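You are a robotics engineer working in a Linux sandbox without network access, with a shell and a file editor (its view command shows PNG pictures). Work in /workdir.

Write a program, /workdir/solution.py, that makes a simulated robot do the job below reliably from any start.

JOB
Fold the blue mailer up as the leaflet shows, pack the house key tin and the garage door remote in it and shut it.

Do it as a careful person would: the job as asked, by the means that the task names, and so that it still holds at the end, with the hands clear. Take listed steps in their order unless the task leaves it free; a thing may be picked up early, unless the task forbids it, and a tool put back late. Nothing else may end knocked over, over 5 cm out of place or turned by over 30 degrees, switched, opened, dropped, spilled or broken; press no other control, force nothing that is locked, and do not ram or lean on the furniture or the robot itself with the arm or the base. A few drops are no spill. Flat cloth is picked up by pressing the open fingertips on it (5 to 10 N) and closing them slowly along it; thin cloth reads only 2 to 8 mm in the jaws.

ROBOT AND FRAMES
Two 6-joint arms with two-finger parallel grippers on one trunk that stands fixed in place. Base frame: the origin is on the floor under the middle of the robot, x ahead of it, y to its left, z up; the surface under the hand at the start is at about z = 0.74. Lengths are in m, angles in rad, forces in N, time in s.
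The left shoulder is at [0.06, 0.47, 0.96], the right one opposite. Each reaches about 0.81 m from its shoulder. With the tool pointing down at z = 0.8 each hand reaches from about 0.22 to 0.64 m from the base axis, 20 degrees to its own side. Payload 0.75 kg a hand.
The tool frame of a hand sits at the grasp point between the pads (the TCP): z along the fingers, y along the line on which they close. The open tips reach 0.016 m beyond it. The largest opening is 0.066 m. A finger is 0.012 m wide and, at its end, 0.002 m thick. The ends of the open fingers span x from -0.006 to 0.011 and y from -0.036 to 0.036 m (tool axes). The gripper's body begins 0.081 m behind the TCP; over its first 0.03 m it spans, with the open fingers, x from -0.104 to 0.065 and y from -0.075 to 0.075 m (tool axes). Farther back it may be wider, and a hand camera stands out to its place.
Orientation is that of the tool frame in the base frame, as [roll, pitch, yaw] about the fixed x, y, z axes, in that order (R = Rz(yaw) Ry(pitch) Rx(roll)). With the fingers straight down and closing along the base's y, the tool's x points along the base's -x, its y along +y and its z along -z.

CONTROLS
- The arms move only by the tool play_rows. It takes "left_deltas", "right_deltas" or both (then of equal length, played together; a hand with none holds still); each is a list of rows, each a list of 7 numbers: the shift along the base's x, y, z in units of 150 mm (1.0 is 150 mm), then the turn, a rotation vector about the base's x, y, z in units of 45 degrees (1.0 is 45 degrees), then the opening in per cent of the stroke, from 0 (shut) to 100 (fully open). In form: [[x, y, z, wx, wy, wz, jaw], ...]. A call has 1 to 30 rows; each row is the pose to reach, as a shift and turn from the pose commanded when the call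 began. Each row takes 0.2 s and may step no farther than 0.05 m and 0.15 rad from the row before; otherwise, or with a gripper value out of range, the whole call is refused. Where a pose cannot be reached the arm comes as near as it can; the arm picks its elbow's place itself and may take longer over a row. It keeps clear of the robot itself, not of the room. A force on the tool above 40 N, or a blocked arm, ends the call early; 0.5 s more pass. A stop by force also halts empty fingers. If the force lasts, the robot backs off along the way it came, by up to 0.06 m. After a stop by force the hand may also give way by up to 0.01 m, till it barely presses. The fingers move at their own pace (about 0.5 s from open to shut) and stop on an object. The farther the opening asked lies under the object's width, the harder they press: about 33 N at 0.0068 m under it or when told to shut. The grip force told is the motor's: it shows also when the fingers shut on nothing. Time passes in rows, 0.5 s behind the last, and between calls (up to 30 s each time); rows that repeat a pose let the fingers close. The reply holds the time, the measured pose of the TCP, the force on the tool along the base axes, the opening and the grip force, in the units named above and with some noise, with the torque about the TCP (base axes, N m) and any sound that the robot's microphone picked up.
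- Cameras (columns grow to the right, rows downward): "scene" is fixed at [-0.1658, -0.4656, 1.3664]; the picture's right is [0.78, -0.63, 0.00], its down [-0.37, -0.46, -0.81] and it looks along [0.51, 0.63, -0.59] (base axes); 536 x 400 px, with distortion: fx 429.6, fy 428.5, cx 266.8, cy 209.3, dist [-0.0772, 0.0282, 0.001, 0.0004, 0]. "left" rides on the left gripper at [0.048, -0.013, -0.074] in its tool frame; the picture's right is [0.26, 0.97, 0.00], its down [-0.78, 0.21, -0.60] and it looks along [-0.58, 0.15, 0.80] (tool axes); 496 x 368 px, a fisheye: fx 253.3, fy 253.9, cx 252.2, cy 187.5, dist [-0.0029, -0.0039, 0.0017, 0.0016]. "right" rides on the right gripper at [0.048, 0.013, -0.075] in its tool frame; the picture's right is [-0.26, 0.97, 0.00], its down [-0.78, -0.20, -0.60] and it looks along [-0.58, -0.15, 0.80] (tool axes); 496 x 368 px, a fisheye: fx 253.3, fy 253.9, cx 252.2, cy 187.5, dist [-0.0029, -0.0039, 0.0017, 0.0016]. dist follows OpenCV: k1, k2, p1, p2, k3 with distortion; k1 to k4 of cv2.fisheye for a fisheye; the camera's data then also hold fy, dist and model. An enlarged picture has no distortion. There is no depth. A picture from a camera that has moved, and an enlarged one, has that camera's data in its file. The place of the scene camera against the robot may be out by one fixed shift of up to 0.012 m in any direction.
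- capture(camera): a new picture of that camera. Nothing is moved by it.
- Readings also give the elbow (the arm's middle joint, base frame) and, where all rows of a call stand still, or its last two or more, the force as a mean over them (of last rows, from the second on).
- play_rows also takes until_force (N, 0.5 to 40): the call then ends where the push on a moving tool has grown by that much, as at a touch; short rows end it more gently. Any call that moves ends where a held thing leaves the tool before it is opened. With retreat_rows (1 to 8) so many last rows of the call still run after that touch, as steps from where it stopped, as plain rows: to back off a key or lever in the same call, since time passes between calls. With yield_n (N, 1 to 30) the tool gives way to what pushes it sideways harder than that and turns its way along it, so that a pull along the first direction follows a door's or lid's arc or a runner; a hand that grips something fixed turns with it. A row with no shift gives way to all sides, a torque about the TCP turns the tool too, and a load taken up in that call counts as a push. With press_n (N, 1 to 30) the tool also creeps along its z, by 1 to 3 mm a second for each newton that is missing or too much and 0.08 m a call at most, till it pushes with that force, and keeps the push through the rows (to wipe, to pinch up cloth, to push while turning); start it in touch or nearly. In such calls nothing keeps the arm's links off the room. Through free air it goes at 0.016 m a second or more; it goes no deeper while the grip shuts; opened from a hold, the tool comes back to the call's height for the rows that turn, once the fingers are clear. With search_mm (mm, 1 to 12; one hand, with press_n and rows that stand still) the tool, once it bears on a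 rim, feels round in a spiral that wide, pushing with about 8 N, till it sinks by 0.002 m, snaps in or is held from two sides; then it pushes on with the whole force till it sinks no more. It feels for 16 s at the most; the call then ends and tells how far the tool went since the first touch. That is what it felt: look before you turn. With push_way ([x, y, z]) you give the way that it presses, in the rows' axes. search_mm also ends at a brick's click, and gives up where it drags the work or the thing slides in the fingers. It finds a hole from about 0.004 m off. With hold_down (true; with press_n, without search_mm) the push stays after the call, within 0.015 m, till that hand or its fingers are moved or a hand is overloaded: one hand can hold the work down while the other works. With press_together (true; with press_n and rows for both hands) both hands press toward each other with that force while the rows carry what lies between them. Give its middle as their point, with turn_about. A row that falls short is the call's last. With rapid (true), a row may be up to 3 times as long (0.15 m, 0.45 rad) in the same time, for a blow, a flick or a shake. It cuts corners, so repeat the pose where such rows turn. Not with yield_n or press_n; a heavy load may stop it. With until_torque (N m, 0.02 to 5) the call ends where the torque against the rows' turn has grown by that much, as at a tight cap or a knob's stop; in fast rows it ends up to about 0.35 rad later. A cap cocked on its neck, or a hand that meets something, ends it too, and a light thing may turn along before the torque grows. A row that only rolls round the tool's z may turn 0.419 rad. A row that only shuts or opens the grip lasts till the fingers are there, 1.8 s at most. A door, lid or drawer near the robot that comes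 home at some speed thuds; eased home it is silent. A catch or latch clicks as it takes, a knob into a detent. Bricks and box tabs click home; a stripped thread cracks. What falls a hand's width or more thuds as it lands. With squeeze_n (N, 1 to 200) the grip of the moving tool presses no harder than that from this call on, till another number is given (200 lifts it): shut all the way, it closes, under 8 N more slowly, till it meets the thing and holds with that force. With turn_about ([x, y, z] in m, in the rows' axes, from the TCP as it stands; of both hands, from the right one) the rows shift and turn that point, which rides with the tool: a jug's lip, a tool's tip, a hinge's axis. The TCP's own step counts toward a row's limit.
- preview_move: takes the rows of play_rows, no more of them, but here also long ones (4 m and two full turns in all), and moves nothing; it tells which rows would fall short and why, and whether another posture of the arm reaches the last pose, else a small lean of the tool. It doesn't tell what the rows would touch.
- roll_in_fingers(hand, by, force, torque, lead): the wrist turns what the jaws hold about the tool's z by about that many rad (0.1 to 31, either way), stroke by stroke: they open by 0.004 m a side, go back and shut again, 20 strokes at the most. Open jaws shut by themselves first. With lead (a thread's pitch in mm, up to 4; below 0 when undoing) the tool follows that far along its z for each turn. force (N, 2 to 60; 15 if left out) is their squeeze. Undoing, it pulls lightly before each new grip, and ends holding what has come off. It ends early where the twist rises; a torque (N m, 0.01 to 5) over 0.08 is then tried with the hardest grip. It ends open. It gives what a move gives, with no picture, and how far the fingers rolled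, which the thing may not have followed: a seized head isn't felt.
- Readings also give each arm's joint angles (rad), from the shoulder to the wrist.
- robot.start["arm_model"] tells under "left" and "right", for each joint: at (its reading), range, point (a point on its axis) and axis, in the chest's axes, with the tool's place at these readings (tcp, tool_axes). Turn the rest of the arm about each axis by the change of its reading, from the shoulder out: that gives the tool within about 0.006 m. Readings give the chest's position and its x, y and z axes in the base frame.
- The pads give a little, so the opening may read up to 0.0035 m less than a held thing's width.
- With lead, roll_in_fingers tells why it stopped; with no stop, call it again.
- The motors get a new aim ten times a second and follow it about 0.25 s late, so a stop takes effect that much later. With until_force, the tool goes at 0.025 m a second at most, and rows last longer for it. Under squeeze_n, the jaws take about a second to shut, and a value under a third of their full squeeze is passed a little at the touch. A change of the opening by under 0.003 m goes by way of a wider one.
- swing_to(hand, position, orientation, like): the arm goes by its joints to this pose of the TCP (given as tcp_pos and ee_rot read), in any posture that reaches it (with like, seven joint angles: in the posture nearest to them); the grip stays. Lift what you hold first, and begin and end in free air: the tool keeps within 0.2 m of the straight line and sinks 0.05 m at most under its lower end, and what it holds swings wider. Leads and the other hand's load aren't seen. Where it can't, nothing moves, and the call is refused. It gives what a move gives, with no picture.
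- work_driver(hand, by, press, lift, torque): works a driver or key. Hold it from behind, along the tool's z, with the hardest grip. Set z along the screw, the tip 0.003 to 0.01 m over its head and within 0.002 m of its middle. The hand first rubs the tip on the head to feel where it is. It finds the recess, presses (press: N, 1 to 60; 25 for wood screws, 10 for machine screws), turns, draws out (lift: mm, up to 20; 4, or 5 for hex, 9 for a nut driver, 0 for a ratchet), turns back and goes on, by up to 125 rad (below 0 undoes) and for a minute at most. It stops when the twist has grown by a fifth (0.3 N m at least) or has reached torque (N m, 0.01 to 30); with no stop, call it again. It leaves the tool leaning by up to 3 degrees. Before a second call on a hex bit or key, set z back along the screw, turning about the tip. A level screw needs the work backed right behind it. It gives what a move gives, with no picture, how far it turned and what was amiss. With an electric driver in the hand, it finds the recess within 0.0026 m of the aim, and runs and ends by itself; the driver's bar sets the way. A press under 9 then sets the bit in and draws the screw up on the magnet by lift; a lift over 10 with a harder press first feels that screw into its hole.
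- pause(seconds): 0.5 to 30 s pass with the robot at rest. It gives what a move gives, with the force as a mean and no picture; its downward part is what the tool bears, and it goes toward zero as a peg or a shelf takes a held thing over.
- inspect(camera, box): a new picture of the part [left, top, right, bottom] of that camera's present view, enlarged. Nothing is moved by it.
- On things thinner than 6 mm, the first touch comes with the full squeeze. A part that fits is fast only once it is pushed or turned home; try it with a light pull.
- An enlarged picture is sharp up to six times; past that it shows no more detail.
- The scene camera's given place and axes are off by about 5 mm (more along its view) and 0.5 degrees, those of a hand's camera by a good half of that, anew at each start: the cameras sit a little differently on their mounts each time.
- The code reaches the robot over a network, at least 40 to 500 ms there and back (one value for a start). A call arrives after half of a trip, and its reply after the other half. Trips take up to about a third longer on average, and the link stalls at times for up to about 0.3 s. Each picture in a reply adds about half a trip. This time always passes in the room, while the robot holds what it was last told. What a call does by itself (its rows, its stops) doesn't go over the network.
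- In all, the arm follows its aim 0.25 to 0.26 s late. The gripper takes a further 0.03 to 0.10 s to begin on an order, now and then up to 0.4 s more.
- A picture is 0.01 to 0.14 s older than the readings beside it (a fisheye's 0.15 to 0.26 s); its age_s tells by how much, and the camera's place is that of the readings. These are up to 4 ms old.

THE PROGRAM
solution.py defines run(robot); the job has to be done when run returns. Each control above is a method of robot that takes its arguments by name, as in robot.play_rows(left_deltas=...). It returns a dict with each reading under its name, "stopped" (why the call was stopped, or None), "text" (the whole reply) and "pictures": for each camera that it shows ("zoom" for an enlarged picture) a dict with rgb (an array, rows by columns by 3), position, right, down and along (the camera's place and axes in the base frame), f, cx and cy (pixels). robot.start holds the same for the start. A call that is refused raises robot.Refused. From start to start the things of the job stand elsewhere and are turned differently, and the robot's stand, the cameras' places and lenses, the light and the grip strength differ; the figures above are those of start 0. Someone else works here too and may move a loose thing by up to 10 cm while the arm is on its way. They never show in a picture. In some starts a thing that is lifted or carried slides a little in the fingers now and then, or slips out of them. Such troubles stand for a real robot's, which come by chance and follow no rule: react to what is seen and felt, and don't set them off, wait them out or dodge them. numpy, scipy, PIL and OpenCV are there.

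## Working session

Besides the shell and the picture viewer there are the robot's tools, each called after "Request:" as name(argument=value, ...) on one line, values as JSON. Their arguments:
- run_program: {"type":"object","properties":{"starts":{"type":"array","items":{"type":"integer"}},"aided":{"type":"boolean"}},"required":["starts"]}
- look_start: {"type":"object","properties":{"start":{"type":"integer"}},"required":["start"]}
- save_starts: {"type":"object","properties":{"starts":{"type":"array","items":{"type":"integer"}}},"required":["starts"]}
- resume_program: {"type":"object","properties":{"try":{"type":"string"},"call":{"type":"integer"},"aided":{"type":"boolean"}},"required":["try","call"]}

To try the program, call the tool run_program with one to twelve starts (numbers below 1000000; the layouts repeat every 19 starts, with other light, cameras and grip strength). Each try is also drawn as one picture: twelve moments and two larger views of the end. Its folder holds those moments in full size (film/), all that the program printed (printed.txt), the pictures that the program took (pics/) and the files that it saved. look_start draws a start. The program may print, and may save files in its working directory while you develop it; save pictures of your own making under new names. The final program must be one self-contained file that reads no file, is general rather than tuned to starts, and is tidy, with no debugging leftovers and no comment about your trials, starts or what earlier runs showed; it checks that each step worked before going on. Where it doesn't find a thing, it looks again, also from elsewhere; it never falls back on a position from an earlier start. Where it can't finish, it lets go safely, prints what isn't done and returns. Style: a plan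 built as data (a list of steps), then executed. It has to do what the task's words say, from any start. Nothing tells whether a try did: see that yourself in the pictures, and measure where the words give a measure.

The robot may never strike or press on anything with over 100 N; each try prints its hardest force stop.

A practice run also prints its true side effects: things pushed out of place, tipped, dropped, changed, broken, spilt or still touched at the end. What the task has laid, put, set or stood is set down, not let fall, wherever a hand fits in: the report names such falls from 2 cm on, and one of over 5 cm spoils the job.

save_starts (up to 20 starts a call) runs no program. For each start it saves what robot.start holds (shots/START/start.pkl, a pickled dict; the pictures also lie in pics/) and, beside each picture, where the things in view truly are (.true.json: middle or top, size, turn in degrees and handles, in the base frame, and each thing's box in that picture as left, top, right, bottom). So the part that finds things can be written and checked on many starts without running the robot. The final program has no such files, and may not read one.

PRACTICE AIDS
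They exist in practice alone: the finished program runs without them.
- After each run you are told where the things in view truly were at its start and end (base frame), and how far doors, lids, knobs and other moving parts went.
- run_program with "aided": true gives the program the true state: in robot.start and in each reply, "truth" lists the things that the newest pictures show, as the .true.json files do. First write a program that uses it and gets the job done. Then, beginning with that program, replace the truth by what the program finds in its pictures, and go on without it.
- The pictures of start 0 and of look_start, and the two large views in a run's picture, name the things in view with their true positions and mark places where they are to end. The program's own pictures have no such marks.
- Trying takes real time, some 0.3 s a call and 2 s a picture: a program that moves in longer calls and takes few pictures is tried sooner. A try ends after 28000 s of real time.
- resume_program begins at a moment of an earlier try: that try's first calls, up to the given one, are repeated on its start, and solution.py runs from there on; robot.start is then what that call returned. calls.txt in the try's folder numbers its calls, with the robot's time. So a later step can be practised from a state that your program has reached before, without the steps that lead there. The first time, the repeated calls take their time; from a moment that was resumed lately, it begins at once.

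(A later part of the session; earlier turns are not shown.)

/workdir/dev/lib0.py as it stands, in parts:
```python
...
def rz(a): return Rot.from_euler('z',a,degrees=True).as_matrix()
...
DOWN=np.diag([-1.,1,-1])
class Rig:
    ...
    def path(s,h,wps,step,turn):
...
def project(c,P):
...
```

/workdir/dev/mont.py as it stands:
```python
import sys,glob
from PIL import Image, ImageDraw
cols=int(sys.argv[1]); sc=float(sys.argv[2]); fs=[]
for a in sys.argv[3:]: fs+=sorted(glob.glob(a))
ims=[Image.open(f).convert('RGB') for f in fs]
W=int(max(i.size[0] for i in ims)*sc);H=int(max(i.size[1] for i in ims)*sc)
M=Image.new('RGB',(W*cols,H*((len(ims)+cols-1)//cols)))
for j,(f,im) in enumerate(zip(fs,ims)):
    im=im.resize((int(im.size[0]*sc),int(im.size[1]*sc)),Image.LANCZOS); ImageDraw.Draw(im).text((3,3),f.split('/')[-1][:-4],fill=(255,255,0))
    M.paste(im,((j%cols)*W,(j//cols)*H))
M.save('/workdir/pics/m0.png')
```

Request:
run_program(starts=[11], aided=true)

```text
start 11: the program ran to its end; ended at 159 s after 86 calls; force stops 0; side effects: none; picture: runs/005_start11/film.png
truly, at the start (base frame, m): blue mailer middle [0.37, 0.053, 0.741], turned -97.0 degrees; house key tin middle [0.443, 0.358, 0.748], turned 157.0 degrees; blue mailer inside top [0.373, 0.052, 0.743], turned -97.0 degrees; garage door remote middle [0.381, -0.262, 0.748], turned -5.0 degrees; blue mailer right wall top middle [0.353, -0.091, 0.741], turned to -0.0 degrees (shut 90.0, open 0.0); blue mailer right outer wall middle [0.356, -0.059, 0.741], turned to -0.0 degrees (shut 90.0, open 0.0); blue mailer right inner wall middle [0.349, -0.122, 0.741], turned to -0.0 degrees (shut 90.0, open 0.0); blue mailer right front ear middle [0.284, -0.038, 0.741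], turned to -0.0 degrees (shut 90.0, open 0.0); blue mailer right back ear middle [0.431, -0.055, 0.741], turned to 0.0 degrees (shut 90.0, open 0.0); blue mailer front wall middle [0.295, 0.062, 0.741], turned to 0.0 degrees (shut 90.0, open 0.0); blue mailer back wall middle [0.445, 0.044, 0.741], turned to -0.0 degrees (shut 90.0, open 0.0); blue mailer right lid wing middle [0.507, -0.057, 0.741], turned to 0.0 degrees (shut 90.0, open 0.0); blue mailer lid middle [0.518, 0.035, 0.741], turned to -0.0 degrees (shut 90.0, open 0.0); blue mailer left front ear middle [0.308, 0.161, 0.741], turned to -0.0 degrees (shut 90.0, open 0.0); blue mailer left outer wall middle [0.383, 0.164, 0.741], turned to -0.0 degrees (shut 90.0, open 0.0); blue mailer left wall top middle [0.387, 0.197, 0.741], turned to -0.0 degrees (shut 90.0, open 0.0)
truly, at the end (base frame, m): blue mailer middle [0.37, 0.053, 0.741], turned -97.0 degrees; house key tin middle [0.443, 0.358, 0.748], turned 157.0 degrees; blue mailer inside top [0.373, 0.052, 0.743], turned -97.0 degrees; garage door remote middle [0.381, -0.262, 0.748], turned -5.0 degrees; ball knob middle [0.345, -0.42, 0.757], turned -90.0 degrees; tube vase middle [0.445, -0.455, 0.818], turned -90.0 degrees; ball knob middle [0.345, -0.485, 0.757], turned -90.0 degrees; blue mailer left inner wall middle [0.39, 0.228, 0.741], turned to -0.0 degrees (shut 90.0, open 0.0); blue mailer left front ear middle [0.308, 0.161, 0.741], turned to -0.0 degrees (shut 90.0, open 0.0); blue mailer left wall top middle [0.387, 0.197, 0.741], turned to -0.0 degrees (shut 90.0, open 0.0); tube vase middle [0.51, -0.455, 0.818], turned -90.0 degrees; blue mailer left outer wall middle [0.383, 0.164, 0.741], turned to -0.0 degrees (shut 90.0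, open 0.0); blue mailer right inner wall middle [0.349, -0.122, 0.741], turned to -0.0 degrees (shut 90.0, open 0.0); blue mailer right wall top middle [0.353, -0.091, 0.741], turned to -0.0 degrees (shut 90.0, open 0.0); tube holder middle [0.51, -0.455, 0.753], turned -90.0 degrees; tube vase middle [0.575, -0.455, 0.818], turned -90.0 degrees
truly, parts that move: blue mailer right wall top turns from 90 (shut) to 0 (open) degrees: -0 at the start, -0 to -0 on the way, -0 at the end; blue mailer right outer wall turns from 90 (shut) to 0 (open) degrees: -0 at the start, -0 to -0 on the way, -0 at the end; blue mailer right inner wall turns from 90 (shut) to 0 (open) degrees: -0 at the start, -0 to -0 on the way, -0 at the end; blue mailer right front ear turns from 90 (shut) to 0 (open) degrees: -0 at the start, -0 to -0 on the way, -0 at the end; blue mailer right back ear turns from 90 (shut) to 0 (open) degrees: 0 at the start, 0 to 0 on the way, 0 at the end; blue mailer front wall turns from 90 (shut) to 0 (open) degrees: 0 at the start, 0 to 0 on the way, 0 at the end; blue mailer back wall turns from 90 (shut) to 0 (open) degrees: -0 at the start, -0 to -0 on the way, -0 at the end; blue mailer right lid wing turns from 90 (shut) to 0 (open) degrees: 0 at the start, 0 to 0 on the way, 0 at the end
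t [ 0.2 -0.3 -0.5] F [-2.4, -3.4, 0.8] gap 0.0658
 right p [ 367.8 -106.8  817.1] err [-4.5 -2.7 -9.3] rot [-0.6  1.4  0.1] F [2.7, 3.5, -1.4] gap 0.0658
 right p [381.7 -41.2 894.5] err [ 0.1 -1.3  3.8] rot [ 0.7  1.3 -0.5] F [-3.1, -4.7, -0.3] gap 0.0658
 right p [380.8 -82.3 906.5] err [ -0.1   0.1 -10.7] rot [-0.9  0.5  0.1] F [3.6, 4.0, -0.3] gap 0.0658
 right p [317.7 -85.3 904.9] err [ 0.6 -2.  -8.6] rot [-0.9  2.2  0.3] F [2.8, 3.4, -0.6] gap 0.0658
 right p [ 322.9 -124.3  848.7] err [-0.3 -1.7 -3.2] rot [-1.3  2.4  0.5] F [2.6, 3.3, -2.1] gap 0.0658
 right p [ 336.3 -177.1  842. ] err [-2.9 -1.6  0.6] rot [-0.8 -0.4  0.3] F [-0.1, 0.8, -1.9] gap 0.0658
 right p [388.2 -24.8 847.2] err [-0.4 -2.1  3.8] rot [ 0.7  0.3 -0.3] F [-3.8, -4.3, 0.1] gap 0.0658
 right p [ 349.9 -149.7  872.6] err [-2.8 -0.7 -6.7] rot [-2.4  2.9 -0. ] F [3.3, 3.7, -0.4] gap 0.0658
 right p [ 343.5 -122.2  866.9] err [  9.9 -42.7   4.4] rot [  3.8  21.4 -87.7] F [3.0, 2.9, -1.4] gap 0.0658
 right p [ 342.7 -121.6  867.1] err [16.2 25.1 -9.5] rot [  20.7   11.3 -178.2] F [2.2, 2.1, -1.3] gap 0.0658
 right p [ 340.5 -121.9  864.3] err [26.  23.3 26.7] rot [-19.6 -31.3 118.4] F [4.1, 3.1, -0.3] gap 0.0658
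 right p [397.1 -80.2 914.6] err [24.2 24.5 37.3] rot [-46.  -10.3 115.7] F [-1.9, -2.9, -0.2] gap 0.0658
 right p [380.5 -30.6 943.7] err [32.  14.8 29. ] rot [-16.2  12.4 116.9] F [0.9, -0.3, 1.0] gap 0.0658
 right p [394.  -53.7 835.3] err [27.9 10.5 10.5] rot [ -5.  -13.  118.3] F [4.3, 5.2, -1.7] gap 0.0658
 right p [373.7 -79.7 925.1] err [29.3 12.5  9.8] rot [  9.9   2.5 118.5] F [-0.1, 0.5, -2.6] gap 0.0658
 right p [ 401.8 -143.5  846.5] err [20.4 26.7 34. ] rot [-17.4 -32.   84.3] F [4.2, 3.2, -1.2] gap 0.0658
t: 158.8
left_tcp_pos: [0.2478, 0.3597, 0.9546]
left_ee_rot: [-3.136, 0.003, -3.14]
left_ft_force: [0.0, -0.1, 0.2]
left_moment: [-0.01, -0.02, 0.01]
left_finger_gap: 0.0658
left_finger_force: 0.1
left_joint angles: [0.527, -0.408, 0.0, 2.335, 0.003, 1.208, 0.527]
left_elbow: [0.0055, 0.5037, 1.2607]
right_tcp_pos: [0.2771, -0.3285, 0.996]
right_ee_rot: [2.778, -0.007, -1.548]
right_ft_force: [3.4, 2.0, 0.9]
right_moment: [0.02, -0.11, 0.05]
right_finger_gap: 0.0658
right_finger_force: 0.0
right_joint angles: [0.464, -0.087, 0.0, 1.932, 0.147, 1.63, -1.143]
right_elbow: [0.0903, -0.4544, 1.2648]
right joints allow a turn about the tool's z of: [4.189, -1.92]
chest position: [0.0, -0.0001, 0.9599]
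chest axes: [[1.0, 0.0, 0.0], [0.0, 1.0, 0.0], [0.0, 0.0, 1.0]]
```

```bash
cd /workdir; cat runs/005*/printed.txt | head -42; python3 dev/mont.py 8 0.42 'runs/005*/left*.png' 'runs/005*/right*.png'
```

```text
 left p [389.4  73.5 856.3] err [-4.4  3.6 -0.3] rot [ 1.1  1.6 -0.5] F [-2.7, 2.2, 0.3] gap 0.0658
 left p [282.5 144.6 862.5] err [-0.8  4.  -6.7] rot [ 0.9  1.6 -0.1] F [2.4, -2.9, -1.0] gap 0.0658
 left p [332.6  48.1 854.2] err [-1.8  6.7 -0.1] rot [ 0.4  1.6 -0.1] F [-1.9, 3.3, 1.5] gap 0.0658
 left p [309.8 100.8 902.1] err [ -3.8   3.2 -15.8] rot [ 1.5  0.6 -0.1] F [-0.3, -0.1, -2.7] gap 0.0658
 left p [310.8  48.1 918.3] err [-2.4  2.4  1.6] rot [-0.   1.1 -0.2] F [-1.7, 2.8, 0.3] gap 0.0658
 left p [368.6 119.8 912.3] err [-4.6  1.7  1.4] rot [-0.8  0.4 -0.2] F [-3.2, 3.5, 0.0] gap 0.0658
 left p [287.3 125.3 893.5] err [ -0.2   2.7 -10.3] rot [ 0.8  1.4 -0.3] F [2.7, -3.8, -0.6] gap 0.0658
 left p [338.2 103.9 894.2] err [-2.9  2.2  1.4] rot [-0.3 -0.3 -0.3] F [-3.5, 4.0, -0.1] gap 0.0658
 left p [372.3  55.2 898. ] err [-2.2  4.5 -0.3] rot [-0.1  0.1  0.2] F [-1.0, 1.4, -0.3] gap 0.0658
 left p [380.7 161.3 866.6] err [-2.7  1.1  4.7] rot [-0.1 -0.7 -0.2] F [-0.9, 0.9, 0.3] gap 0.0658
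 left p [365.9 155.3 845.8] err [-0.5  1.6  4.8] rot [-0.9 -0.2  0.3] F [0.2, 0.0, 0.7] gap 0.0658
 left p [392.6  49.5 861.1] err [-3.   5.4 -1.9] rot [ 0.1 -0.   0.1] F [-3.2, 3.3, 1.2] gap 0.0658
 left p [281.9 129.8 903.1] err [-1.  2. -8.] rot [0.6 1.6 0.4] F [3.4, -3.2, -2.0] gap 0.0658
 left p [306.9 143.  839.1] err [-2.6  0.   5.8] rot [-0.9  0.5 -0.2] F [0.4, -1.4, 2.3] gap 0.0658
 left p [298.3  83.5 848.1] err [-1.4  3.5  3.3] rot [-0.5  0.  -0.1] F [-2.3, 3.9, -0.4] gap 0.0658
 left p [279.3  67.5 848.6] err [-1.4  5.5 -7.7] rot [1.  2.  0.1] F [0.2, 0.1, -0.7] gap 0.0658
 left p [363.1 128.5 844.1] err [ -3.9   3.9 -13.3] rot [ 0.9  2.  -0.5] F [2.1, -3.3, -1.4] gap 0.0658
 left p [319.9 108.1 837.1] err [-1.1  1.1  5.5] rot [-0.8 -0.1  0.1] F [0.1, -0.1, 1.3] gap 0.0658
 left p [287.5  65.6 895.7] err [-1.3  4.4  1.8] rot [1.  1.7 0.2] F [-2.7, 3.6, -0.8] gap 0.0658
 left p [327.5 129.1 853.8] err [-3.   2.7 -6.4] rot [ 1.   2.3 -0.1] F [2.7, -3.8, -0.8] gap 0.0658
 right p [321.6 -96.5 856.1] err [-2.2 -4.8  5.7] rot [-0.7  1.8  0.5] F [-2.9, -3.5, 0.9] gap 0.0658
 right p [315.4 -71.6 878.6] err [-2.3 -1.5  5.2] rot [ 0.3 -0.7  0.2] F [-1.7, -3.0, 0.7] gap 0.0658
 right p [ 368.6 -115.7  916.5] err [-2.5 -0.2  5.6] rot [-1.3  1.7  0.3] F [-3.3, -2.9, -0.8] gap 0.0658
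 right p [338.5 -57.2 829.1] err [-0.1 -3.1  4.5] rot [ 0.2 -0.3 -0.5] F [-2.4, -3.4, 0.8] gap 0.0658
 right p [ 367.8 -106.8  817.1] err [-4.5 -2.7 -9.3] rot [-0.6  1.4  0.1] F [2.7, 3.5, -1.4] gap 0.0658
 right p [381.7 -41.2 894.5] err [ 0.1 -1.3  3.8] rot [ 0.7  1.3 -0.5] F [-3.1, -4.7, -0.3] gap 0.0658
 right p [380.8 -82.3 906.5] err [ -0.1   0.1 -10.7] rot [-0.9  0.5  0.1] F [3.6, 4.0, -0.3] gap 0.0658
 right p [317.7 -85.3 904.9] err [ 0.6 -2.  -8.6] rot [-0.9  2.2  0.3] F [2.8, 3.4, -0.6] gap 0.0658
 right p [ 322.9 -124.3  848.7] err [-0.3 -1.7 -3.2] rot [-1.3  2.4  0.5] F [2.6, 3.3, -2.1] gap 0.0658
 right p [ 336.3 -177.1  842. ] err [-2.9 -1.6  0.6] rot [-0.8 -0.4  0.3] F [-0.1, 0.8, -1.9] gap 0.0658
 right p [388.2 -24.8 847.2] err [-0.4 -2.1  3.8] rot [ 0.7  0.3 -0.3] F [-3.8, -4.3, 0.1] gap 0.0658
 right p [ 349.9 -149.7  872.6] err [-2.8 -0.7 -6.7] rot [-2.4  2.9 -0. ] F [3.3, 3.7, -0.4] gap 0.0658
 right p [ 343.5 -122.2  866.9] err [  9.9 -42.7   4.4] rot [  3.8  21.4 -87.7] F [3.0, 2.9, -1.4] gap 0.0658
 right p [ 342.7 -121.6  867.1] err [16.2 25.1 -9.5] rot [  20.7   11.3 -178.2] F [2.2, 2.1, -1.3] gap 0.0658
 right p [ 340.5 -121.9  864.3] err [26.  23.3 26.7] rot [-19.6 -31.3 118.4] F [4.1, 3.1, -0.3] gap 0.0658
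 right p [397.1 -80.2 914.6] err [24.2 24.5 37.3] rot [-46.  -10.3 115.7] F [-1.9, -2.9, -0.2] gap 0.0658
 right p [380.5 -30.6 943.7] err [32.  14.8 29. ] rot [-16.2  12.4 116.9] F [0.9, -0.3, 1.0] gap 0.0658
 right p [394.  -53.7 835.3] err [27.9 10.5 10.5] rot [ -5.  -13.  118.3] F [4.3, 5.2, -1.7] gap 0.0658
 right p [373.7 -79.7 925.1] err [29.3 12.5  9.8] rot [  9.9   2.5 118.5] F [-0.1, 0.5, -2.6] gap 0.0658
 right p [ 401.8 -143.5  846.5] err [20.4 26.7 34. ] rot [-17.4 -32.   84.3] F [4.2, 3.2, -1.2] gap 0.0658
t: 158.8
left_tcp_pos: [0.2478, 0.3597, 0.9546]
```

View /workdir/pics/m0.png

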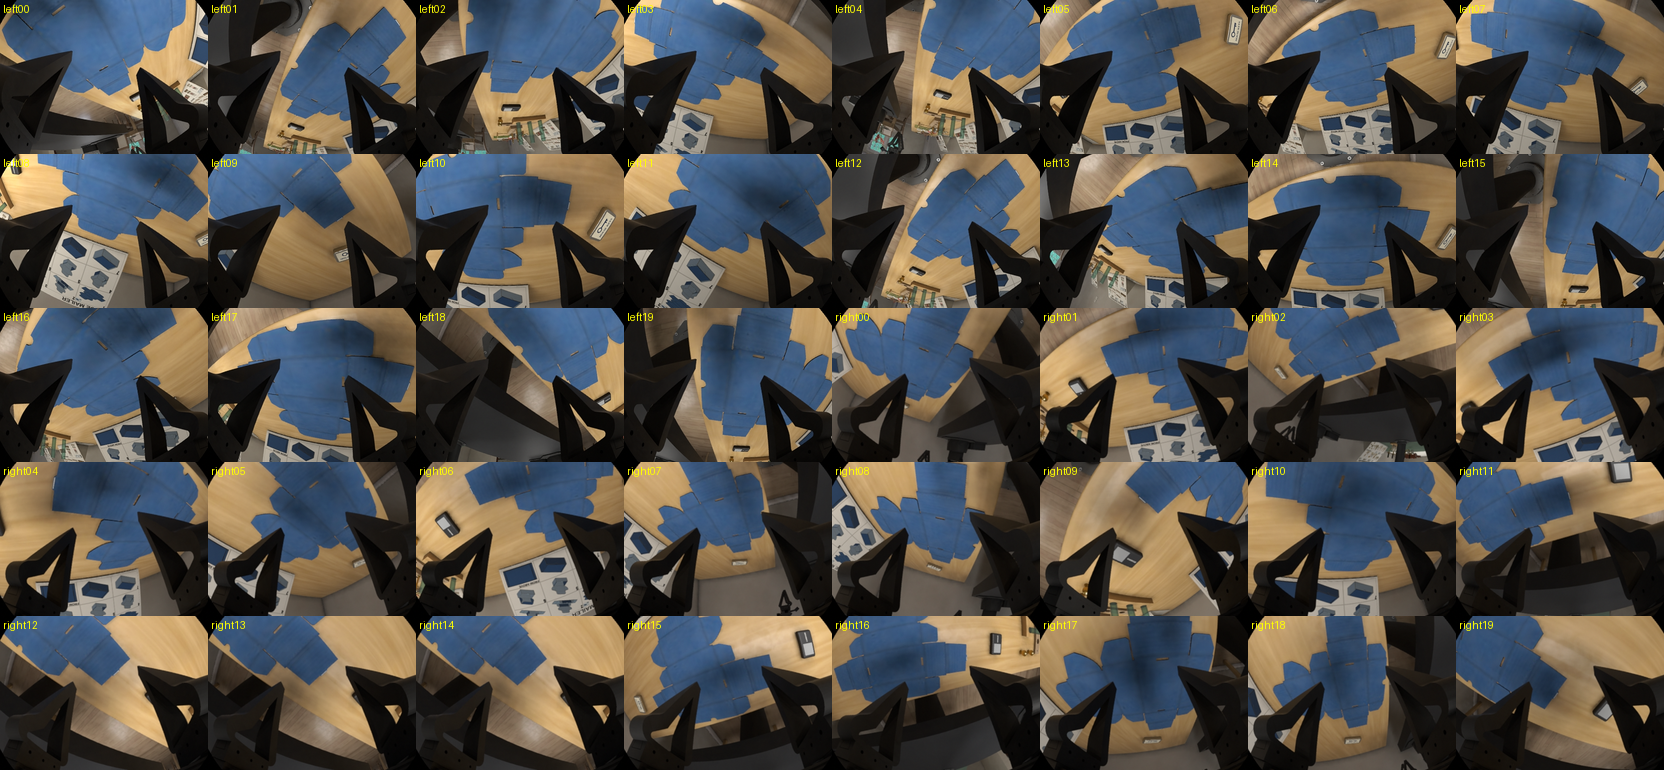

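```bash
cd /workdir
cat > dev/pnp.py <<'EOF'
import sys; sys.path.insert(0,'/workdir/dev')
from lib0 import *
from scipy.ndimage import map_coordinates
HALF=[(-93,0),(-94.5,5.5),(-98.5,9.5),(-104,11),(-104.3,80.8),(-102.3,80.8),(-101,97.5),(-86.5,122.2),(-53.5,122.2),(-49.7,118),(-49.7,89),(-48,89),(-48,142),(-44.2,142),(-41,204),(-10,204),(-8.5,207),(8.5,207),(10,204),(41,204),(44.2,142),(48,142),(48,89),(49.7,89),(49.7,118),(53.5,122.2),(86.5,122.2),(101,97.5),(102.3,80.8),(104.6,80.8),(104.6,73),(107.3,73),(108.3,80.7),(111.3,88),(117,96.4),(125,104.7),(134,113),(144.7,120.8),(170,120.8),(187.3,73),(194.3,73),(194.3,67.3),(223.7,67.3),(232,65.4),(239.6,61),(244.3,53.7),(246,45.5),(246,0)]
POLY=np.array(HALF+[(u,-v) for u,v in HALF[-2:0:-1]])/1000
def samples(poly,step=0.004):
    P=[];N=[]
    for a,b in zip(poly,np.roll(poly,-1,0)):
        L=np.linalg.norm(b-a)
        if L<0.006: continue
        t=(b-a)/L; n=max(1,int((L-0.002)/step))
        for s in (np.arange(n)+.5)/n: P.append(a+t*(0.001+s*(L-0.002))); N.append([-t[1],t[0]])
    return np.array(P),np.array(N)
SP,SN=samples(POLY)
def camof(pic): return np.array(pic['position'],float),Rot.from_matrix(np.array([pic['right'],pic['down'],pic['along']]).T).as_matrix()
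def withpose(pic,p,R): return {**pic,'position':p,'right':R[:,0],'down':R[:,1],'along':R[:,2]}
def fit(pic,c,yaw,draw=None):
    im=cv2.GaussianBlur(pic['rgb'].astype('f4'),(0,0),0.7); D=im[...,0]-im[...,2]; S=im[...,0]+im[...,2]+10
    Rb=rz(yaw); P=np.c_[SP,np.zeros(len(SP))]@Rb.T+[c[0],c[1],0]; N=np.c_[SN,np.zeros(len(SN))]@Rb.T; T=np.cross([0,0,1],N)
    p,R=camof(pic); H,W=D.shape
    for rad in (40,30,20,12,8,5,4,4):
        P[:,2]=np.where(((p-P)*N).sum(1)>0,0.740,0.743)
        cam=withpose(pic,p,R); uv=project(cam,P); t=project(cam,P+T*1e-3)-uv; n=np.c_[t[:,1],-t[:,0]]; n/=np.linalg.norm(n,axis=1)[:,None]
        n*=np.sign(((project(cam,P+N*1e-3)-uv)*n).sum(1))[:,None]
        s=np.arange(-rad-3,rad+3.1,0.5); X=uv[:,None]+s[None,:,None]*n[:,None]
        d=map_coordinates(D,[X[...,1],X[...,0]],order=1,cval=0); q=d/map_coordinates(S,[X[...,1],X[...,0]],order=1,cval=1e3)
        ok=(q[:,:-12]<-0.12)&(q[:,12:]>0.15)&(d[:,12:]>25); mid=(d[:,:-12]+d[:,12:])/2
        sc=np.where(ok,(d[:,8:-4]-d[:,4:-8])*np.exp(-(s[6:-6]/rad)**2),0); k=sc.argmax(1); i=np.arange(len(k)); good=sc[i,k]>0
        off=s[6:-6][k]+np.clip((mid[i,k]-d[:,6:-6][i,k])/np.maximum((d[:,8:-4]-d[:,4:-8])[i,k]/2,1),-1,1)
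        tgt=uv+off[:,None]*n
        if good.sum()<15: return None
        for it in range(4):
            f=lambda x:((project(withpose(pic,p+x[:3],Rot.from_rotvec(x[3:]).as_matrix()@R),P[good])-tgt[good])*n[good]).sum(1)
            r=f(np.zeros(6)); J=np.array([(f(e*1e-5)-r)/1e-5 for e in np.eye(6)]).T
            w=1/(1+(r/max(0.6,rad/6))**2); A=J.T@(J*w[:,None])
            x=-np.linalg.solve(A+np.diag([1/.02**2]*3+[1/.1**2]*3)*(rad/4)**2,J.T@(w*r)); p=p+x[:3]; R=Rot.from_rotvec(x[3:]).as_matrix()@R
    if draw:
        o=cv2.resize(pic['rgb'][...,::-1],None,fx=2,fy=2)
        for a,g in zip(project(withpose(pic,p,R),P),good): cv2.circle(o,(int(a[0]*2+1),int(a[1]*2+1)),1,(0,255,0) if g else (0,0,255),-1)
        cv2.imwrite(draw,o)
    return p,R,int((abs(r)<1).sum()),np.median(abs(r)),np.sqrt(np.diag(np.linalg.inv(A)))
if __name__=='__main__':
    import glob
    out={}
    for f in sorted(glob.glob('runs/005*/left*.pkl')+glob.glob('runs/005*/right*.pkl')):
        pic,r,cmd,tr=pickle.load(open(f,'rb')); h='left' if 'left' in f else 'right'
        res=fit(pic,[0.37,0.053],-7,'/tmp/'+f.split('/')[-1][:-3]+'png')
        if res is None: print(f,None); continue
        p,R,n,m,sd=res; p0,R0=camof(pic); dR=R@R0.T; tcp=np.array(r[h+'_tcp_pos']); t=p+dR@(tcp-p0)
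        print(f[-11:-4],n,round(m,2),'dTCP',((t-tcp)*1000).round(1),'dR',np.degrees(Rot.from_matrix(dR).as_rotvec()).round(1),'sd',(sd[:3]*1000).round(1),np.round(r[h+'_joint angles'],2)[[0,1,3,4,5,6]])
        out[f]=(h,r[h+'_joint angles'],tcp,r[h+'_ee_rot'],t,dR,sd,n)
    pickle.dump(out,open('/tmp/cal.pkl','wb'))
EOF
python3 dev/pnp.py
```

```text
/left00 170 0.11 dTCP [  2.2   7.  -10.4] dR [ 3.2  2.3 -1.8] sd [0.7 0.7 0.5] [ 0.81  0.45  1.73  0.33  0.55 -1.83]
/left01 254 0.18 dTCP [ 3.9 12.5 -7.9] dR [ 3.6  1.5 -1.3] sd [0.4 0.5 0.5] [ 0.9   0.23  1.99  0.2   0.79 -0.59]
/left02 170 0.11 dTCP [  6.5  12.4 -10.8] dR [ 3.6  1.  -0.9] sd [0.6 0.8 0.4] [ 1.    0.43  1.74 -0.02  0.58 -0.6 ]
/left03 212 0.23 dTCP [ 5.9 13.3 -7. ] dR [ 4.   0.3 -0.5] sd [0.4 1.  0.5] [ 0.99  0.32  1.68 -0.04  1.03  1.11]
/left04 161 0.13 dTCP [  3.2  11.9 -10.5] dR [ 3.5  1.5 -1.7] sd [0.9 1.3 0.6] [ 0.92  0.36  1.61  0.35  0.94 -0.81]
/left05 222 0.13 dTCP [ 4.3 11.7 -6. ] dR [ 4.   1.1 -0.5] sd [0.5 0.9 0.4] [0.83 0.4  1.51 0.04 1.17 0.1 ]
/left06 220 0.12 dTCP [ 7.8 12.8 -7.7] dR [ 4.   0.2 -0.2] sd [0.4 0.7 0.6] [ 1.04  0.18  1.94 -0.15  0.8   0.42]
/left07 205 0.13 dTCP [ 4.1 12.2 -7.4] dR [ 3.8  0.9 -0.7] sd [0.4 0.8 0.4] [0.9  0.36 1.65 0.05 1.   0.81]
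/left08 194 0.11 dTCP [  6.8   9.8 -10. ] dR [ 4.   0.5 -0.2] sd [0.4 0.8 0.3] [ 0.97  0.39  1.64 -0.17  0.7   1.01]
/left09 92 0.1 dTCP [ 3.3  9.8 -5. ] dR [ 4.1  1.  -0.6] sd [1.4 0.8 0.9] [ 0.77  0.4   1.68 -0.01  1.01  1.25]
/left10 148 0.14 dTCP [ 4.5 11.8 -4. ] dR [ 3.7  1.4 -0.6] sd [0.8 0.7 0.7] [0.8  0.44 1.7  0.01 0.99 0.44]
/left11 156 0.08 dTCP [ 4.9 10.1 -9.8] dR [ 3.9  0.7 -0.4] sd [0.4 0.8 0.3] [ 0.92  0.54  1.51 -0.06  0.77  1.24]
/left12 252 0.18 dTCP [ 4.3 12.4 -8.1] dR [ 3.8  1.3 -1.1] sd [0.5 0.7 0.6] [ 0.92  0.19  1.89  0.2   0.93 -0.48]
/left13 186 0.18 dTCP [-1.9  5.1 -8.1] dR [ 1.9  2.5 -2.4] sd [0.3 0.3 0.6] [ 0.76  0.26  2.13  0.72  0.52 -0.81]
/left14 207 0.12 dTCP [ 5.8 14.  -6.4] dR [ 4.1  0.4 -0.6] sd [0.3 0.7 0.3] [1.01 0.47 1.64 0.03 1.   0.59]
/left15 144 0.15 dTCP [ 7.6 15.  -7. ] dR [ 4.   0.7 -0.9] sd [0.5 0.8 0.4] [ 1.05  0.47  1.64  0.06  0.98 -0.71]
/left16 162 0.1 dTCP [ 6.1 11.4 -8.3] dR [ 3.6  1.3 -0.7] sd [0.5 0.7 0.4] [ 0.87  0.36  1.87 -0.09  0.62 -0.14]
/left17 214 0.14 dTCP [ 0.3  9.2 -9. ] dR [ 3.2  1.8 -1.8] sd [0.3 0.5 0.3] [0.85 0.37 1.9  0.39 0.65 0.06]
/left18 116 0.11 dTCP [ 7.3 13.4 -7.7] dR [ 4.1  0.9 -0.8] sd [1.9 1.7 1.5] [ 1.02  0.41  1.56  0.11  1.11 -1.61]
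/left19 221 0.13 dTCP [ 6.2 13.1 -5.9] dR [ 3.9  1.4 -0.8] sd [0.4 0.4 0.4] [ 0.88  0.41  1.72  0.06  1.   -0.96]
right00 226 0.14 dTCP [-3.3 -0.3 -0.7] dR [-0.2 -2.7  2.4] sd [0.3 0.3 0.4] [ 0.89  0.31  1.94  0.33  0.53 -1.4 ]
right01 197 0.24 dTCP [-4.9  6.   0.8] dR [-0.3 -2.7  2.3] sd [0.4 0.6 0.6] [ 1.02  0.44  1.58 -0.05  1.01  1.14]
right02 219 0.16 dTCP [ 0.5 -0.3 -0.9] dR [-1.  -2.4  1.9] sd [0.6 0.6 0.7] [ 0.71  0.34  1.65  0.41  1.   -2.21]
right03 183 0.15 dTCP [-5.2  4.3  0.5] dR [-0.4 -2.9  2.3] sd [0.3 0.4 0.4] [0.94 0.52 1.65 0.16 0.74 0.95]
right04 186 0.14 dTCP [-5.1  2.1 -0.5] dR [-0.4 -3.   2.6] sd [0.3 0.4 0.5] [0.81 0.45 1.87 0.31 0.48 0.13]
right05 174 0.11 dTCP [-2.7  0.9 -1.7] dR [-0.1 -2.9  1.8] sd [0.6 0.7 0.5] [ 0.86  0.61  1.25  0.2   1.16 -0.19]
right06 174 0.13 dTCP [-3.5  6.   1.8] dR [-0.8 -2.7  2.1] sd [0.7 0.8 0.7] [ 0.89  0.45  1.47 -0.04  1.04  1.09]
right07 231 0.13 dTCP [-3.5  0.1 -0.4] dR [-0.  -2.9  2.2] sd [0.5 0.5 0.6] [ 0.92  0.27  1.78  0.21  0.79 -0.57]
right08 243 0.18 dTCP [-6.8  3.   1.6] dR [ 0.1 -2.2  3.2] sd [0.3 0.3 0.5] [ 0.95  0.24  2.1  -0.21  0.33 -0.55]
right09 118 0.24 dTCP [-4.9  5.7  2.8] dR [-0.7 -2.4  2.5] sd [0.6 0.7 0.9] [0.8  0.24 2.06 0.07 0.58 1.43]
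right10 168 0.07 dTCP [-4.2  3.  -0.1] dR [-0.5 -3.   2. ] sd [0.3 0.7 0.4] [0.89 0.68 1.28 0.16 0.98 0.39]
right11 179 0.23 dTCP [1.5 1.3 0. ] dR [-0.5 -2.   2.3] sd [0.8 0.4 0.6] [ 0.78  0.38  1.7   0.13  1.05 -2.24]
right12 110 0.14 dTCP [-1.9  6.5  2.7] dR [-0.7 -2.7  2.6] sd [2.8 1.5 0.7] [ 0.92  0.38  1.73 -0.09  0.91 -3.06]
right13 109 0.12 dTCP [-1.7  6.5  2.6] dR [-0.7 -2.6  2.6] sd [2.9 1.5 0.7] [ 0.92  0.37  1.73 -0.1   0.91 -3.06]
right14 107 0.12 dTCP [-1.8  6.9  2.7] dR [-0.8 -2.7  2.6] sd [2.9 1.6 0.7] [ 0.93  0.37  1.74 -0.1   0.9  -3.06]
right15 213 0.13 dTCP [-0.   4.   2.5] dR [-0.6 -2.2  2.3] sd [0.7 0.7 0.5] [ 0.92  0.52  1.32 -0.16  1.19 -1.92]
right16 204 0.19 dTCP [0.9 5.9 1.9] dR [-0.4 -2.   1.1] sd [1.2 0.9 0.4] [ 0.99  1.02  0.3  -0.16  1.99 -2.28]
right17 202 0.14 dTCP [-2.4 -0.3 -1.8] dR [-0.2 -2.7  1.9] sd [0.4 0.2 0.3] [ 0.81  0.7   1.28  0.25  1.08 -0.86]
right18 243 0.14 dTCP [-1.   0.4 -1.9] dR [-0.2 -2.5  1.5] sd [0.7 0.5 0.5] [ 0.81  0.62  1.13  0.22  1.5  -0.8 ]
right19 91 0.13 dTCP [2.1 6.1 0.8] dR [-1.4 -1.   2.9] sd [1.4 1.2 1.1] [ 0.77  0.45  1.69 -0.02  0.82 -3.05]
```

```bash
cd /workdir; cat > dev/kin.py <<'EOF'
import sys; sys.path.insert(0,'/workdir/dev')
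from lib0 import *
IDX=[0,1,3,4,5,6]
class Kin:
    def __init__(s,m,chest):
        s.q0=np.array(m['at'])[IDX]; s.pt=np.array(m['point'])[IDX]+chest; s.ax=np.array(m['axis'])[IDX]; s.ax/=np.linalg.norm(s.ax,axis=1)[:,None]
        s.tcp=np.array(m['tcp'])+chest; s.R=Rot.from_matrix(np.array(m['tool_axes']).T).as_matrix(); s.lim=np.array(m['range'])[IDX]
    def fk(s,q,full=False):
        R=np.eye(3); t=np.zeros(3); A=[];P=[]
        for i in range(6):
            A.append(R@s.ax[i]); P.append(R@s.pt[i]+t)
            E=Rot.from_rotvec(s.ax[i]*(q[i]-s.q0[i])).as_matrix(); t=t+R@(s.pt[i]-E@s.pt[i]); R=R@E
        p=R@s.tcp+t
        return (p,R@s.R,np.array(A),np.array(P)) if full else (p,R@s.R)
    def jac(s,q):
        p,R,A,P=s.fk(q,True); return np.r_[np.cross(A,p-P).T,A.T]
    def ik(s,p,R,q):
        q=np.array(q,float)
        for i in range(30):
            a,B=s.fk(q); e=np.r_[p-a,Rot.from_matrix(R@B.T).as_rotvec()]; J=s.jac(q)
            d=np.linalg.solve(J.T@J+1e-6*np.eye(6),J.T@e); q+=d/max(1,abs(d).max()/0.3)
            if abs(d).max()<1e-6: break
        return q
    def grav(s,q):
        p,R,A,P=s.fk(q,True)
        ms=[(1,0.8,(P[1]+P[2])/2),(2,0.35,P[2]+(P[4]-P[2])*0.35),(3,0.4,P[2]+(P[4]-P[2])*0.85),(4,0.12,P[4]+R[:,2]*0.04),(5,0.7,P[4]+R[:,2]*0.11-R[:,0]*0.012)]
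        return np.array([sum(np.cross(c-P[i],[0,0,-9.81*m])@A[i] for k,m,c in ms if k>=i) for i in range(6)])
if __name__=='__main__':
    from scipy.optimize import least_squares
    import glob
    st=pickle.load(open('runs/005_start11/start.pkl','rb')); cal=pickle.load(open('/tmp/cal.pkl','rb'))
    for h in ('left','right'):
        K=Kin(st['arm_model'][h],np.array(st['chest position'])); D=[(f,)+v for f,v in cal.items() if v[0]==h]
        Q=[np.array(d[2])[IDX] for d in D]
        print('fk err',np.abs([K.fk(q)[0]-d[3] for q,d in zip(Q,D)]).max(0)*1000)
        prev=None
        for q,d in list(zip(Q,D))[:(20 if h=='left' else 12)]:
            pic,r,cmd,tr=pickle.load(open(d[0],'rb')); qc=K.ik(*cmd[h],q)
            if prev is not None and h=='left': print('move',np.degrees(qc-prev).round(0),'q-qc',np.degrees(q-qc).round(2),'g',K.grav(q).round(2))
            prev=qc
        for mode in range(3):
            def res(x):
                o=[]
                for q,d in zip(Q,D):
                    g=K.grav(q); qt=q+x[:6]+(mode>0)*x[12:18]*g+(mode>1)*x[18:24]*np.tanh(g/0.05); p,R=K.fk(qt); p0,R0=K.fk(q)
                    p=p+R@x[6:9]; R=R@Rot.from_rotvec(x[9:12]).as_matrix()
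                    o.append(np.r_[(p-p0-(d[5]-d[3])-x[24:27])*1000,Rot.from_matrix(R@R0.T@d[6].T).as_rotvec()*200])
                return np.r_[np.ravel(o),x[:6]/.05,x[6:9]/.003,x[9:12]/.01,x[12:24]/.05,x[24:27]/.0005]
            x=least_squares(res,np.zeros(27),loss='soft_l1').x; r=res(x)[:len(Q)*6].reshape(-1,6)
            print(h,mode,'rms',r.std(0).round(2),'off',np.degrees(x[:6]).round(2),'cam',(x[6:9]*1000).round(1),np.degrees(x[9:12]).round(2),'comp',np.degrees(x[12:18]).round(2),'bl',np.degrees(x[18:24]).round(2))
EOF
python3 dev/kin.py
```

```text
fk err [0.4949 0.4847 0.6908]
move [  6. -14.  15.  -8.  15.  72.] q-qc [-0.67  1.06 -0.07  1.11  0.95 -1.45] g [ 0.    5.62  3.2  -0.12  0.16  0.01]
move [  6.  13. -15. -14. -12.   1.] q-qc [-0.75 -0.58  0.63  2.77  1.05 -2.72] g [ 0.    6.94  3.49 -0.03  0.37 -0.02]
move [-2. -8. -4.  2. 28. 95.] q-qc [ 0.33  1.25  1.2  -0.43 -0.9   0.43] g [0.   6.49 3.56 0.09 0.12 0.01]
move [  -3.    4.   -3.   21.   -8. -109.] q-qc [-0.35 -0.28  0.25  1.09  0.92 -0.72] g [ 0.    6.85  3.74 -0.24  0.21  0.01]
move [ -5.   3.  -7. -18.  15.  52.] q-qc [-0.07 -1.06  1.38  0.93 -0.59 -0.46] g [ 0.    7.01  3.69 -0.02  0.13  0.  ]
move [ 12. -15.  26. -11. -21.  19.] q-qc [-0.65  1.24  0.25  1.33 -0.19 -1.6 ] g [ 0.    5.65  3.46  0.1   0.24 -0.  ]
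move [ -9.  12. -18.  13.  12.  21.] q-qc [ 0.16 -0.93  1.25 -0.1  -0.7  -0.18] g [0.   6.7  3.58 0.02 0.16 0.01]
move [  4.   2.  -1. -13. -17.  11.] q-qc [-0.08 -0.84  1.41 -0.07 -0.57  0.26] g [0.   7.03 3.74 0.13 0.35 0.02]
move [-12.   1.   2.  10.  18.  14.] q-qc [ 0.37 -1.24  1.01 -0.55 -0.46  0.34] g [0.   6.7  3.37 0.07 0.07 0.  ]
move [  2.   2.   1.   0.  -1. -46.] q-qc [-0.27 -1.2   0.98  0.53 -0.56 -0.28] g [0.   6.79 3.28 0.03 0.09 0.  ]
move [  7.   5. -12.  -4. -12.  45.] q-qc [-0.06 -0.79  1.92 -0.14 -0.94  0.21] g [0.   7.6  3.64 0.1  0.28 0.02]
move [  0. -22.  24.  14.   8. -98.] q-qc [-0.49  1.17  0.14  1.18  0.39 -0.54] g [ 0.    5.7   3.49 -0.14  0.17  0.01]
move [ -9.   6.  13.  30. -24. -18.] q-qc [-0.27 -1.    0.4   1.5   0.92 -1.36] g [ 0.    5.52  2.92 -0.19  0.12  0.02]
move [ 14.  12. -29. -39.  29.  79.] q-qc [-0.17 -1.17  1.34  0.34 -0.62 -0.33] g [0.   6.99 3.34 0.03 0.1  0.  ]
move [  3.  -2.   1.   1.  -3. -74.] q-qc [-0.67  0.82  0.14  1.4   0.85 -1.31] g [ 0.    7.01  3.36 -0.08  0.11  0.  ]
move [-11.  -7.  13.  -9. -20.  33.] q-qc [-0.33  1.46  0.3   1.75  0.19 -1.92] g [ 0.    6.43  3.29  0.02  0.3  -0.01]
move [-1.  3.  2. 28.  2. 11.] q-qc [-0.21 -1.13  0.73  1.03 -0.15 -0.94] g [ 0.    6.33  3.17 -0.12  0.22  0.02]
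move [ 10.   1. -18. -16.  24. -96.] q-qc [-0.52  0.2  -0.69  0.89  2.32 -0.42] g [ 0.    6.9   3.53 -0.15  0.04 -0.01]
move [-8. -1.  9. -3. -6. 38.] q-qc [-0.48  1.2  -0.61  1.46  1.71 -1.26] g [ 0.    6.64  3.27 -0.09  0.06  0.  ]
left 0 rms [0.58 0.93 0.68 0.49 0.39 0.36] off [-0.04  0.91 -0.52 -1.98  3.4   0.28] cam [1.4 0.2 1.3] [ 0.15 -0.17 -0.01] comp [ 0.  0. -0. -0. -0. -0.] bl [-0.  0. -0. -0. -0.  0.]
left 1 rms [0.49 1.07 0.56 0.48 0.51 0.34] off [-0.19  2.06 -1.69 -2.    3.47  0.14] cam [1.4 0.1 0.4] [ 0.17 -0.17 -0.01] comp [-0.   -0.13  0.27 -0.25 -0.57  0.17] bl [-0.  0. -0.  0. -0. -0.]
left 2 rms [0.49 1.1  0.56 0.48 0.53 0.35] off [-0.24  1.1  -0.92 -2.01  3.14  0.1 ] cam [1.3 0.1 0.2] [ 0.18 -0.21 -0.  ] comp [-0.   -0.14  0.3  -1.05 -0.78 -0.  ] bl [ 0.    1.1  -0.92  0.13  0.39  0.02]
fk err [0.5741 0.7552 0.9924]
right 0 rms [0.98 0.48 0.68 0.62 1.25 0.45] off [ 1.18  0.    0.44 -2.45 -1.6  -0.14] cam [ 2.4  0.4 -2.7] [ 0.03 -0.42 -0.01] comp [-0.  0. -0.  0. -0.  0.] bl [ 0.  0. -0. -0.  0. -0.]
right 1 rms [0.94 0.47 0.7  0.72 1.23 0.43] off [ 1.21 -0.14  0.64 -2.43 -1.57 -0.12] cam [ 2.4  0.4 -2.6] [ 0.05 -0.41 -0.01] comp [ 0.    0.01 -0.04  0.29 -0.36 -0.23] bl [ 0. -0. -0. -0. -0. -0.]
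right 2 rms [0.9  0.43 0.69 0.73 1.26 0.42] off [ 1.22 -0.07  0.33 -2.47 -1.57 -0.11] cam [ 2.4  0.5 -2.6] [ 0.03 -0.41 -0.  ] comp [-0.    0.01 -0.04 -0.7  -0.26  0.01] bl [-0.   -0.07  0.33  0.17 -0.02 -0.01]
```

```bash
cd /workdir; cat > /tmp/a.py <<'EOF'
import sys; sys.path.insert(0,'/workdir/dev')
from kin import *
import glob
import matplotlib
EOF
python3 /tmp/a.py 2>&1 | tail -1; cat > /tmp/a.py <<'EOF'
import sys; sys.path.insert(0,'/workdir/dev')
from kin import *
import glob
from scipy.optimize import least_squares
st=pickle.load(open('runs/005_start11/start.pkl','rb'))
for h in ('left','right'):
    K=Kin(st['arm_model'][h],np.array(st['chest position']))
    D=[pickle.load(open(f,'rb')) for f in sorted(glob.glob(f'runs/005*/{h}*.pkl'))][:20 if h=='left' else 12]
    R0=Rot.from_euler('xyz',st[h+'_ee_rot']).as_matrix()
    def data(x):
        E=[];T=[];G=[];QC=[]
        for pic,r,cmd,tr in D:
            q=np.array(r[h+'_joint angles'])[IDX]
            q=K.ik(np.array(r[h+'_tcp_pos']),Rot.from_euler('xyz',r[h+'_ee_rot']).as_matrix(),q)
            qc=K.ik(cmd[h][0]+x[:3],cmd[h][1]@R0.T@DOWN,q); QC.append(qc)
            E.append(qc-q); T.append(-K.jac(q).T@np.r_[r[h+'_ft_force'],r[h+'_moment']]); G.append(K.grav(q))
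        return np.array(E),np.array(T),np.array(G),np.array(QC)
    def res(x,pr=False):
        E,T,G,QC=data(x); o=[]
        for j in range(6):
            A=np.c_[T[:,j],G[:,j]]; c=np.linalg.lstsq(A,E[:,j],rcond=None)[0]; o.append(np.degrees(A@c-E[:,j]))
            if pr: print(h,j,'kp',1/c[0],'g',np.degrees(c[1]),'res deg',o[-1].std(),'std',np.degrees(E[:,j].std()))
        if pr: 
            for e,t,d in zip(E[1:],T[1:],np.diff(QC,axis=0)): print(np.degrees(d).round(0),np.degrees(e).round(2),t.round(2))
        return np.ravel(o)
    x=least_squares(res,np.zeros(3),diff_step=None,x_scale=1e-3).x; print(x*1000); res(x,True)
EOF
python3 /tmp/a.py
```

```text
ModuleNotFoundError: No module named 'matplotlib'
[ 7.8832 -5.65   -2.5977]
left 0 kp 123.86604562900654 g 0.0 res deg 0.17300991523086065 std 0.17905792581230745
left 1 kp 52.08506591890915 g 0.2845320479849026 res deg 0.779328199270347 std 0.9778680616198462
left 2 kp 158.21252670358552 g -0.7440964143619925 res deg 0.5034842708573877 std 0.6798980166066931
left 3 kp 33.904455080933104 g 1.6019199535033444 res deg 0.44133752409309396 std 0.43100757668759065
left 4 kp -140.95076241640572 g -0.7624151124795391 res deg 0.6662786798662084 std 0.7087711719637635
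left 5 kp -11.727849351278836 g -6.108847577250422 res deg 0.41451775287879716 std 0.4433645449437521
[  5. -14.  16.  -8.  14.  71.] [ 0.03  0.63 -1.71 -0.24 -0.87  0.19] [ 0.13 -0.03  1.15 -0.01  0.72  0.01]
[  6.  13. -15. -13. -12.   0.] [ 0.08  2.21 -2.84 -1.25 -0.7   0.88] [ 0.11  0.24 -0.98 -0.01 -0.71 -0.02]
[-1. -8. -4.  0. 27. 96.] [-0.7   0.25 -2.95  0.22  0.63 -0.62] [-0.15 -1.13 -0.74 -0.02  0.01  0.01]
[  -3.    4.   -3.   22.   -7. -109.] [-0.24  2.06 -2.36 -0.35 -0.53 -0.06] [ 0.01  0.08 -0.81  0.14 -0.52  0.01]
[ -5.   3.  -7. -18.  14.  52.] [-0.28  2.76 -3.7  -0.61  0.87  0.21] [-0.   -0.08 -1.28  0.   -0.8  -0.03]
[ 12. -15.  26. -11. -22.  19.] [-0.04  0.24 -1.66 -1.03 -0.39  0.84] [ 0.11 -0.11  1.27  0.03  0.7  -0.03]
[ -8.  12. -18.  13.  12.  22.] [-0.46  2.46 -3.13  0.03  0.58 -0.06] [-0.2  -0.28 -1.65  0.02 -0.94  0.04]
[  4.   2.  -1. -13. -17.  11.] [-0.26  2.39 -3.3   0.06  0.38 -0.56] [ 0.08 -0.38 -0.77 -0.09 -0.46 -0.06]
[-11.   1.   2.   9.  18.  14.] [-0.37  2.8  -3.12  0.16  0.52 -0.15] [-0.04  0.14 -0.23  0.09 -0.12  0.05]
[  2.   2.   1.   0.  -1. -46.] [ 0.05  2.66 -2.97 -0.45  0.6   0.04] [ 0.07  0.37  0.27  0.02  0.07 -0.01]
[  7.   5. -12.  -4. -12.  45.] [-0.18  2.51 -4.2  -0.03  1.16 -0.19] [-0.21  0.09 -1.19 -0.13 -0.88 -0.04]
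[ -0. -22.  24.  15.   8. -99.] [-0.17  0.55 -1.81 -0.37 -0.41 -0.44] [ 0.46 -0.48  1.05  0.09  0.94 -0.  ]
[ -9.   6.  13.  30. -24. -18.] [-0.16  2.63 -2.26 -0.52 -0.64  0.24] [-0.3   1.    1.04 -0.21  0.02  0.03]
[ 14.  12. -29. -40.  29.  80.] [-0.26  2.6  -3.25 -0.33  0.58  0.07] [ 0.05 -0.56 -1.57  0.01 -0.78 -0.01]
[  3.  -2.   1.   1.  -2. -74.] [-0.02  0.77 -2.38 -0.8  -0.39  0.35] [ 0.11 -0.25 -0.11  0.07  0.07 -0.  ]
[-11.  -7.  13.  -9. -20.  33.] [-0.11  0.19 -2.27 -1.   -0.17  0.95] [-0.23 -0.31  0.92 -0.1   0.55 -0.05]
[-1.  3.  2. 28.  2. 11.] [-0.18  2.6  -2.58 -0.49  0.09  0.28] [ 0.    0.58  0.4  -0.08  0.04 -0.01]
[ 10.   2. -19. -16.  25. -97.] [-0.1   1.82 -2.05 -0.47 -1.21 -0.23] [-0.23 -0.52 -1.51 -0.05 -0.77 -0.03]
[-8. -1.  9. -3. -6. 38.] [-0.1   0.55 -1.72 -0.75 -1.08  0.42] [-0.08  0.06  1.36 -0.1   0.83 -0.03]
[ 2.9283 -2.3338 13.6289]
right 0 kp 40.4473944240555 g 0.0 res deg 0.2783192656077781 std 0.2951774602002164
right 1 kp -78.42020440721735 g -0.2425939373242267 res deg 1.0545726179699446 std 0.9864474997034289
right 2 kp 264.38357779165244 g -0.11416687580028315 res deg 0.41610447475700524 std 0.512785112072462
right 3 kp -189.05176471952672 g 2.449794990072481 res deg 0.6724772149474157 std 0.7072647370777971
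right 4 kp -504.37975847464173 g 2.734625014964441 res deg 0.6984033580248803 std 0.6908036452364857
right 5 kp 81.61743946893718 g -21.095761156021315 res deg 0.6113623318689448 std 0.7103362089403622
[  7.   8. -21. -21.  30. 144.] [-0.77 -0.4  -1.11  0.53  1.34 -0.83] [ 0.05  0.12 -0.86  0.03 -0.6   0.04]
[ -18.   -6.    5.   26.   -2. -192.] [-0.65 -0.89 -0.12  0.11 -0.21 -0.74] [-0.23 -0.49 -1.52  0.15 -0.78 -0.01]
[ 13.  11.  -1. -14. -14. 181.] [-0.34 -0.68 -0.8   0.23  1.24 -0.73] [-0.02 -0.04 -1.16  0.07 -0.65  0.  ]
[ -8.  -6.  13.   8. -15. -46.] [-0.62 -2.69 -0.36 -0.53  1.03  0.06] [-0.15 -0.13  1.2  -0.06  0.59  0.04]
[  4.  11. -36.  -7.  39. -18.] [-0.03 -0.77 -0.62 -0.87  0.76 -0.12] [ 0.2  -0.43 -1.56  0.2  -1.01 -0.  ]
[  1. -11.  13. -12.  -6.  72.] [-0.52 -2.55 -0.51  0.22  1.26 -0.48] [0.08 0.24 1.6  0.01 1.14 0.01]
[  2. -10.  19.  13. -15. -94.] [-0.03 -2.67 -0.31 -0.88  0.74  0.61] [ 0.19 -0.03  1.25  0.01  0.81  0.02]
[  2.  -1.  19. -25. -27.   2.] [-0.16 -2.59  0.64 -1.74 -0.23  1.49] [ 0.06 -0.53  0.91  0.02  0.47 -0.02]
[-10.   1.  -4.  19.  16. 111.] [-0.97 -1.49 -0.74  0.97  1.35 -1.08] [-0.28 -0.64 -0.25 -0.03  0.07  0.04]
[  6.  26. -45.   4.  23. -58.] [-0.2  -0.53 -1.03 -0.4   1.35 -0.09] [-0.27 -0.48 -1.62  0.01 -1.01  0.  ]
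[  -6.  -20.   25.   -1.    3. -152.] [-0.55 -2.99  0.45 -0.3  -0.41 -0.54] [ 0.    0.16  1.5  -0.13  0.88 -0.03]
```

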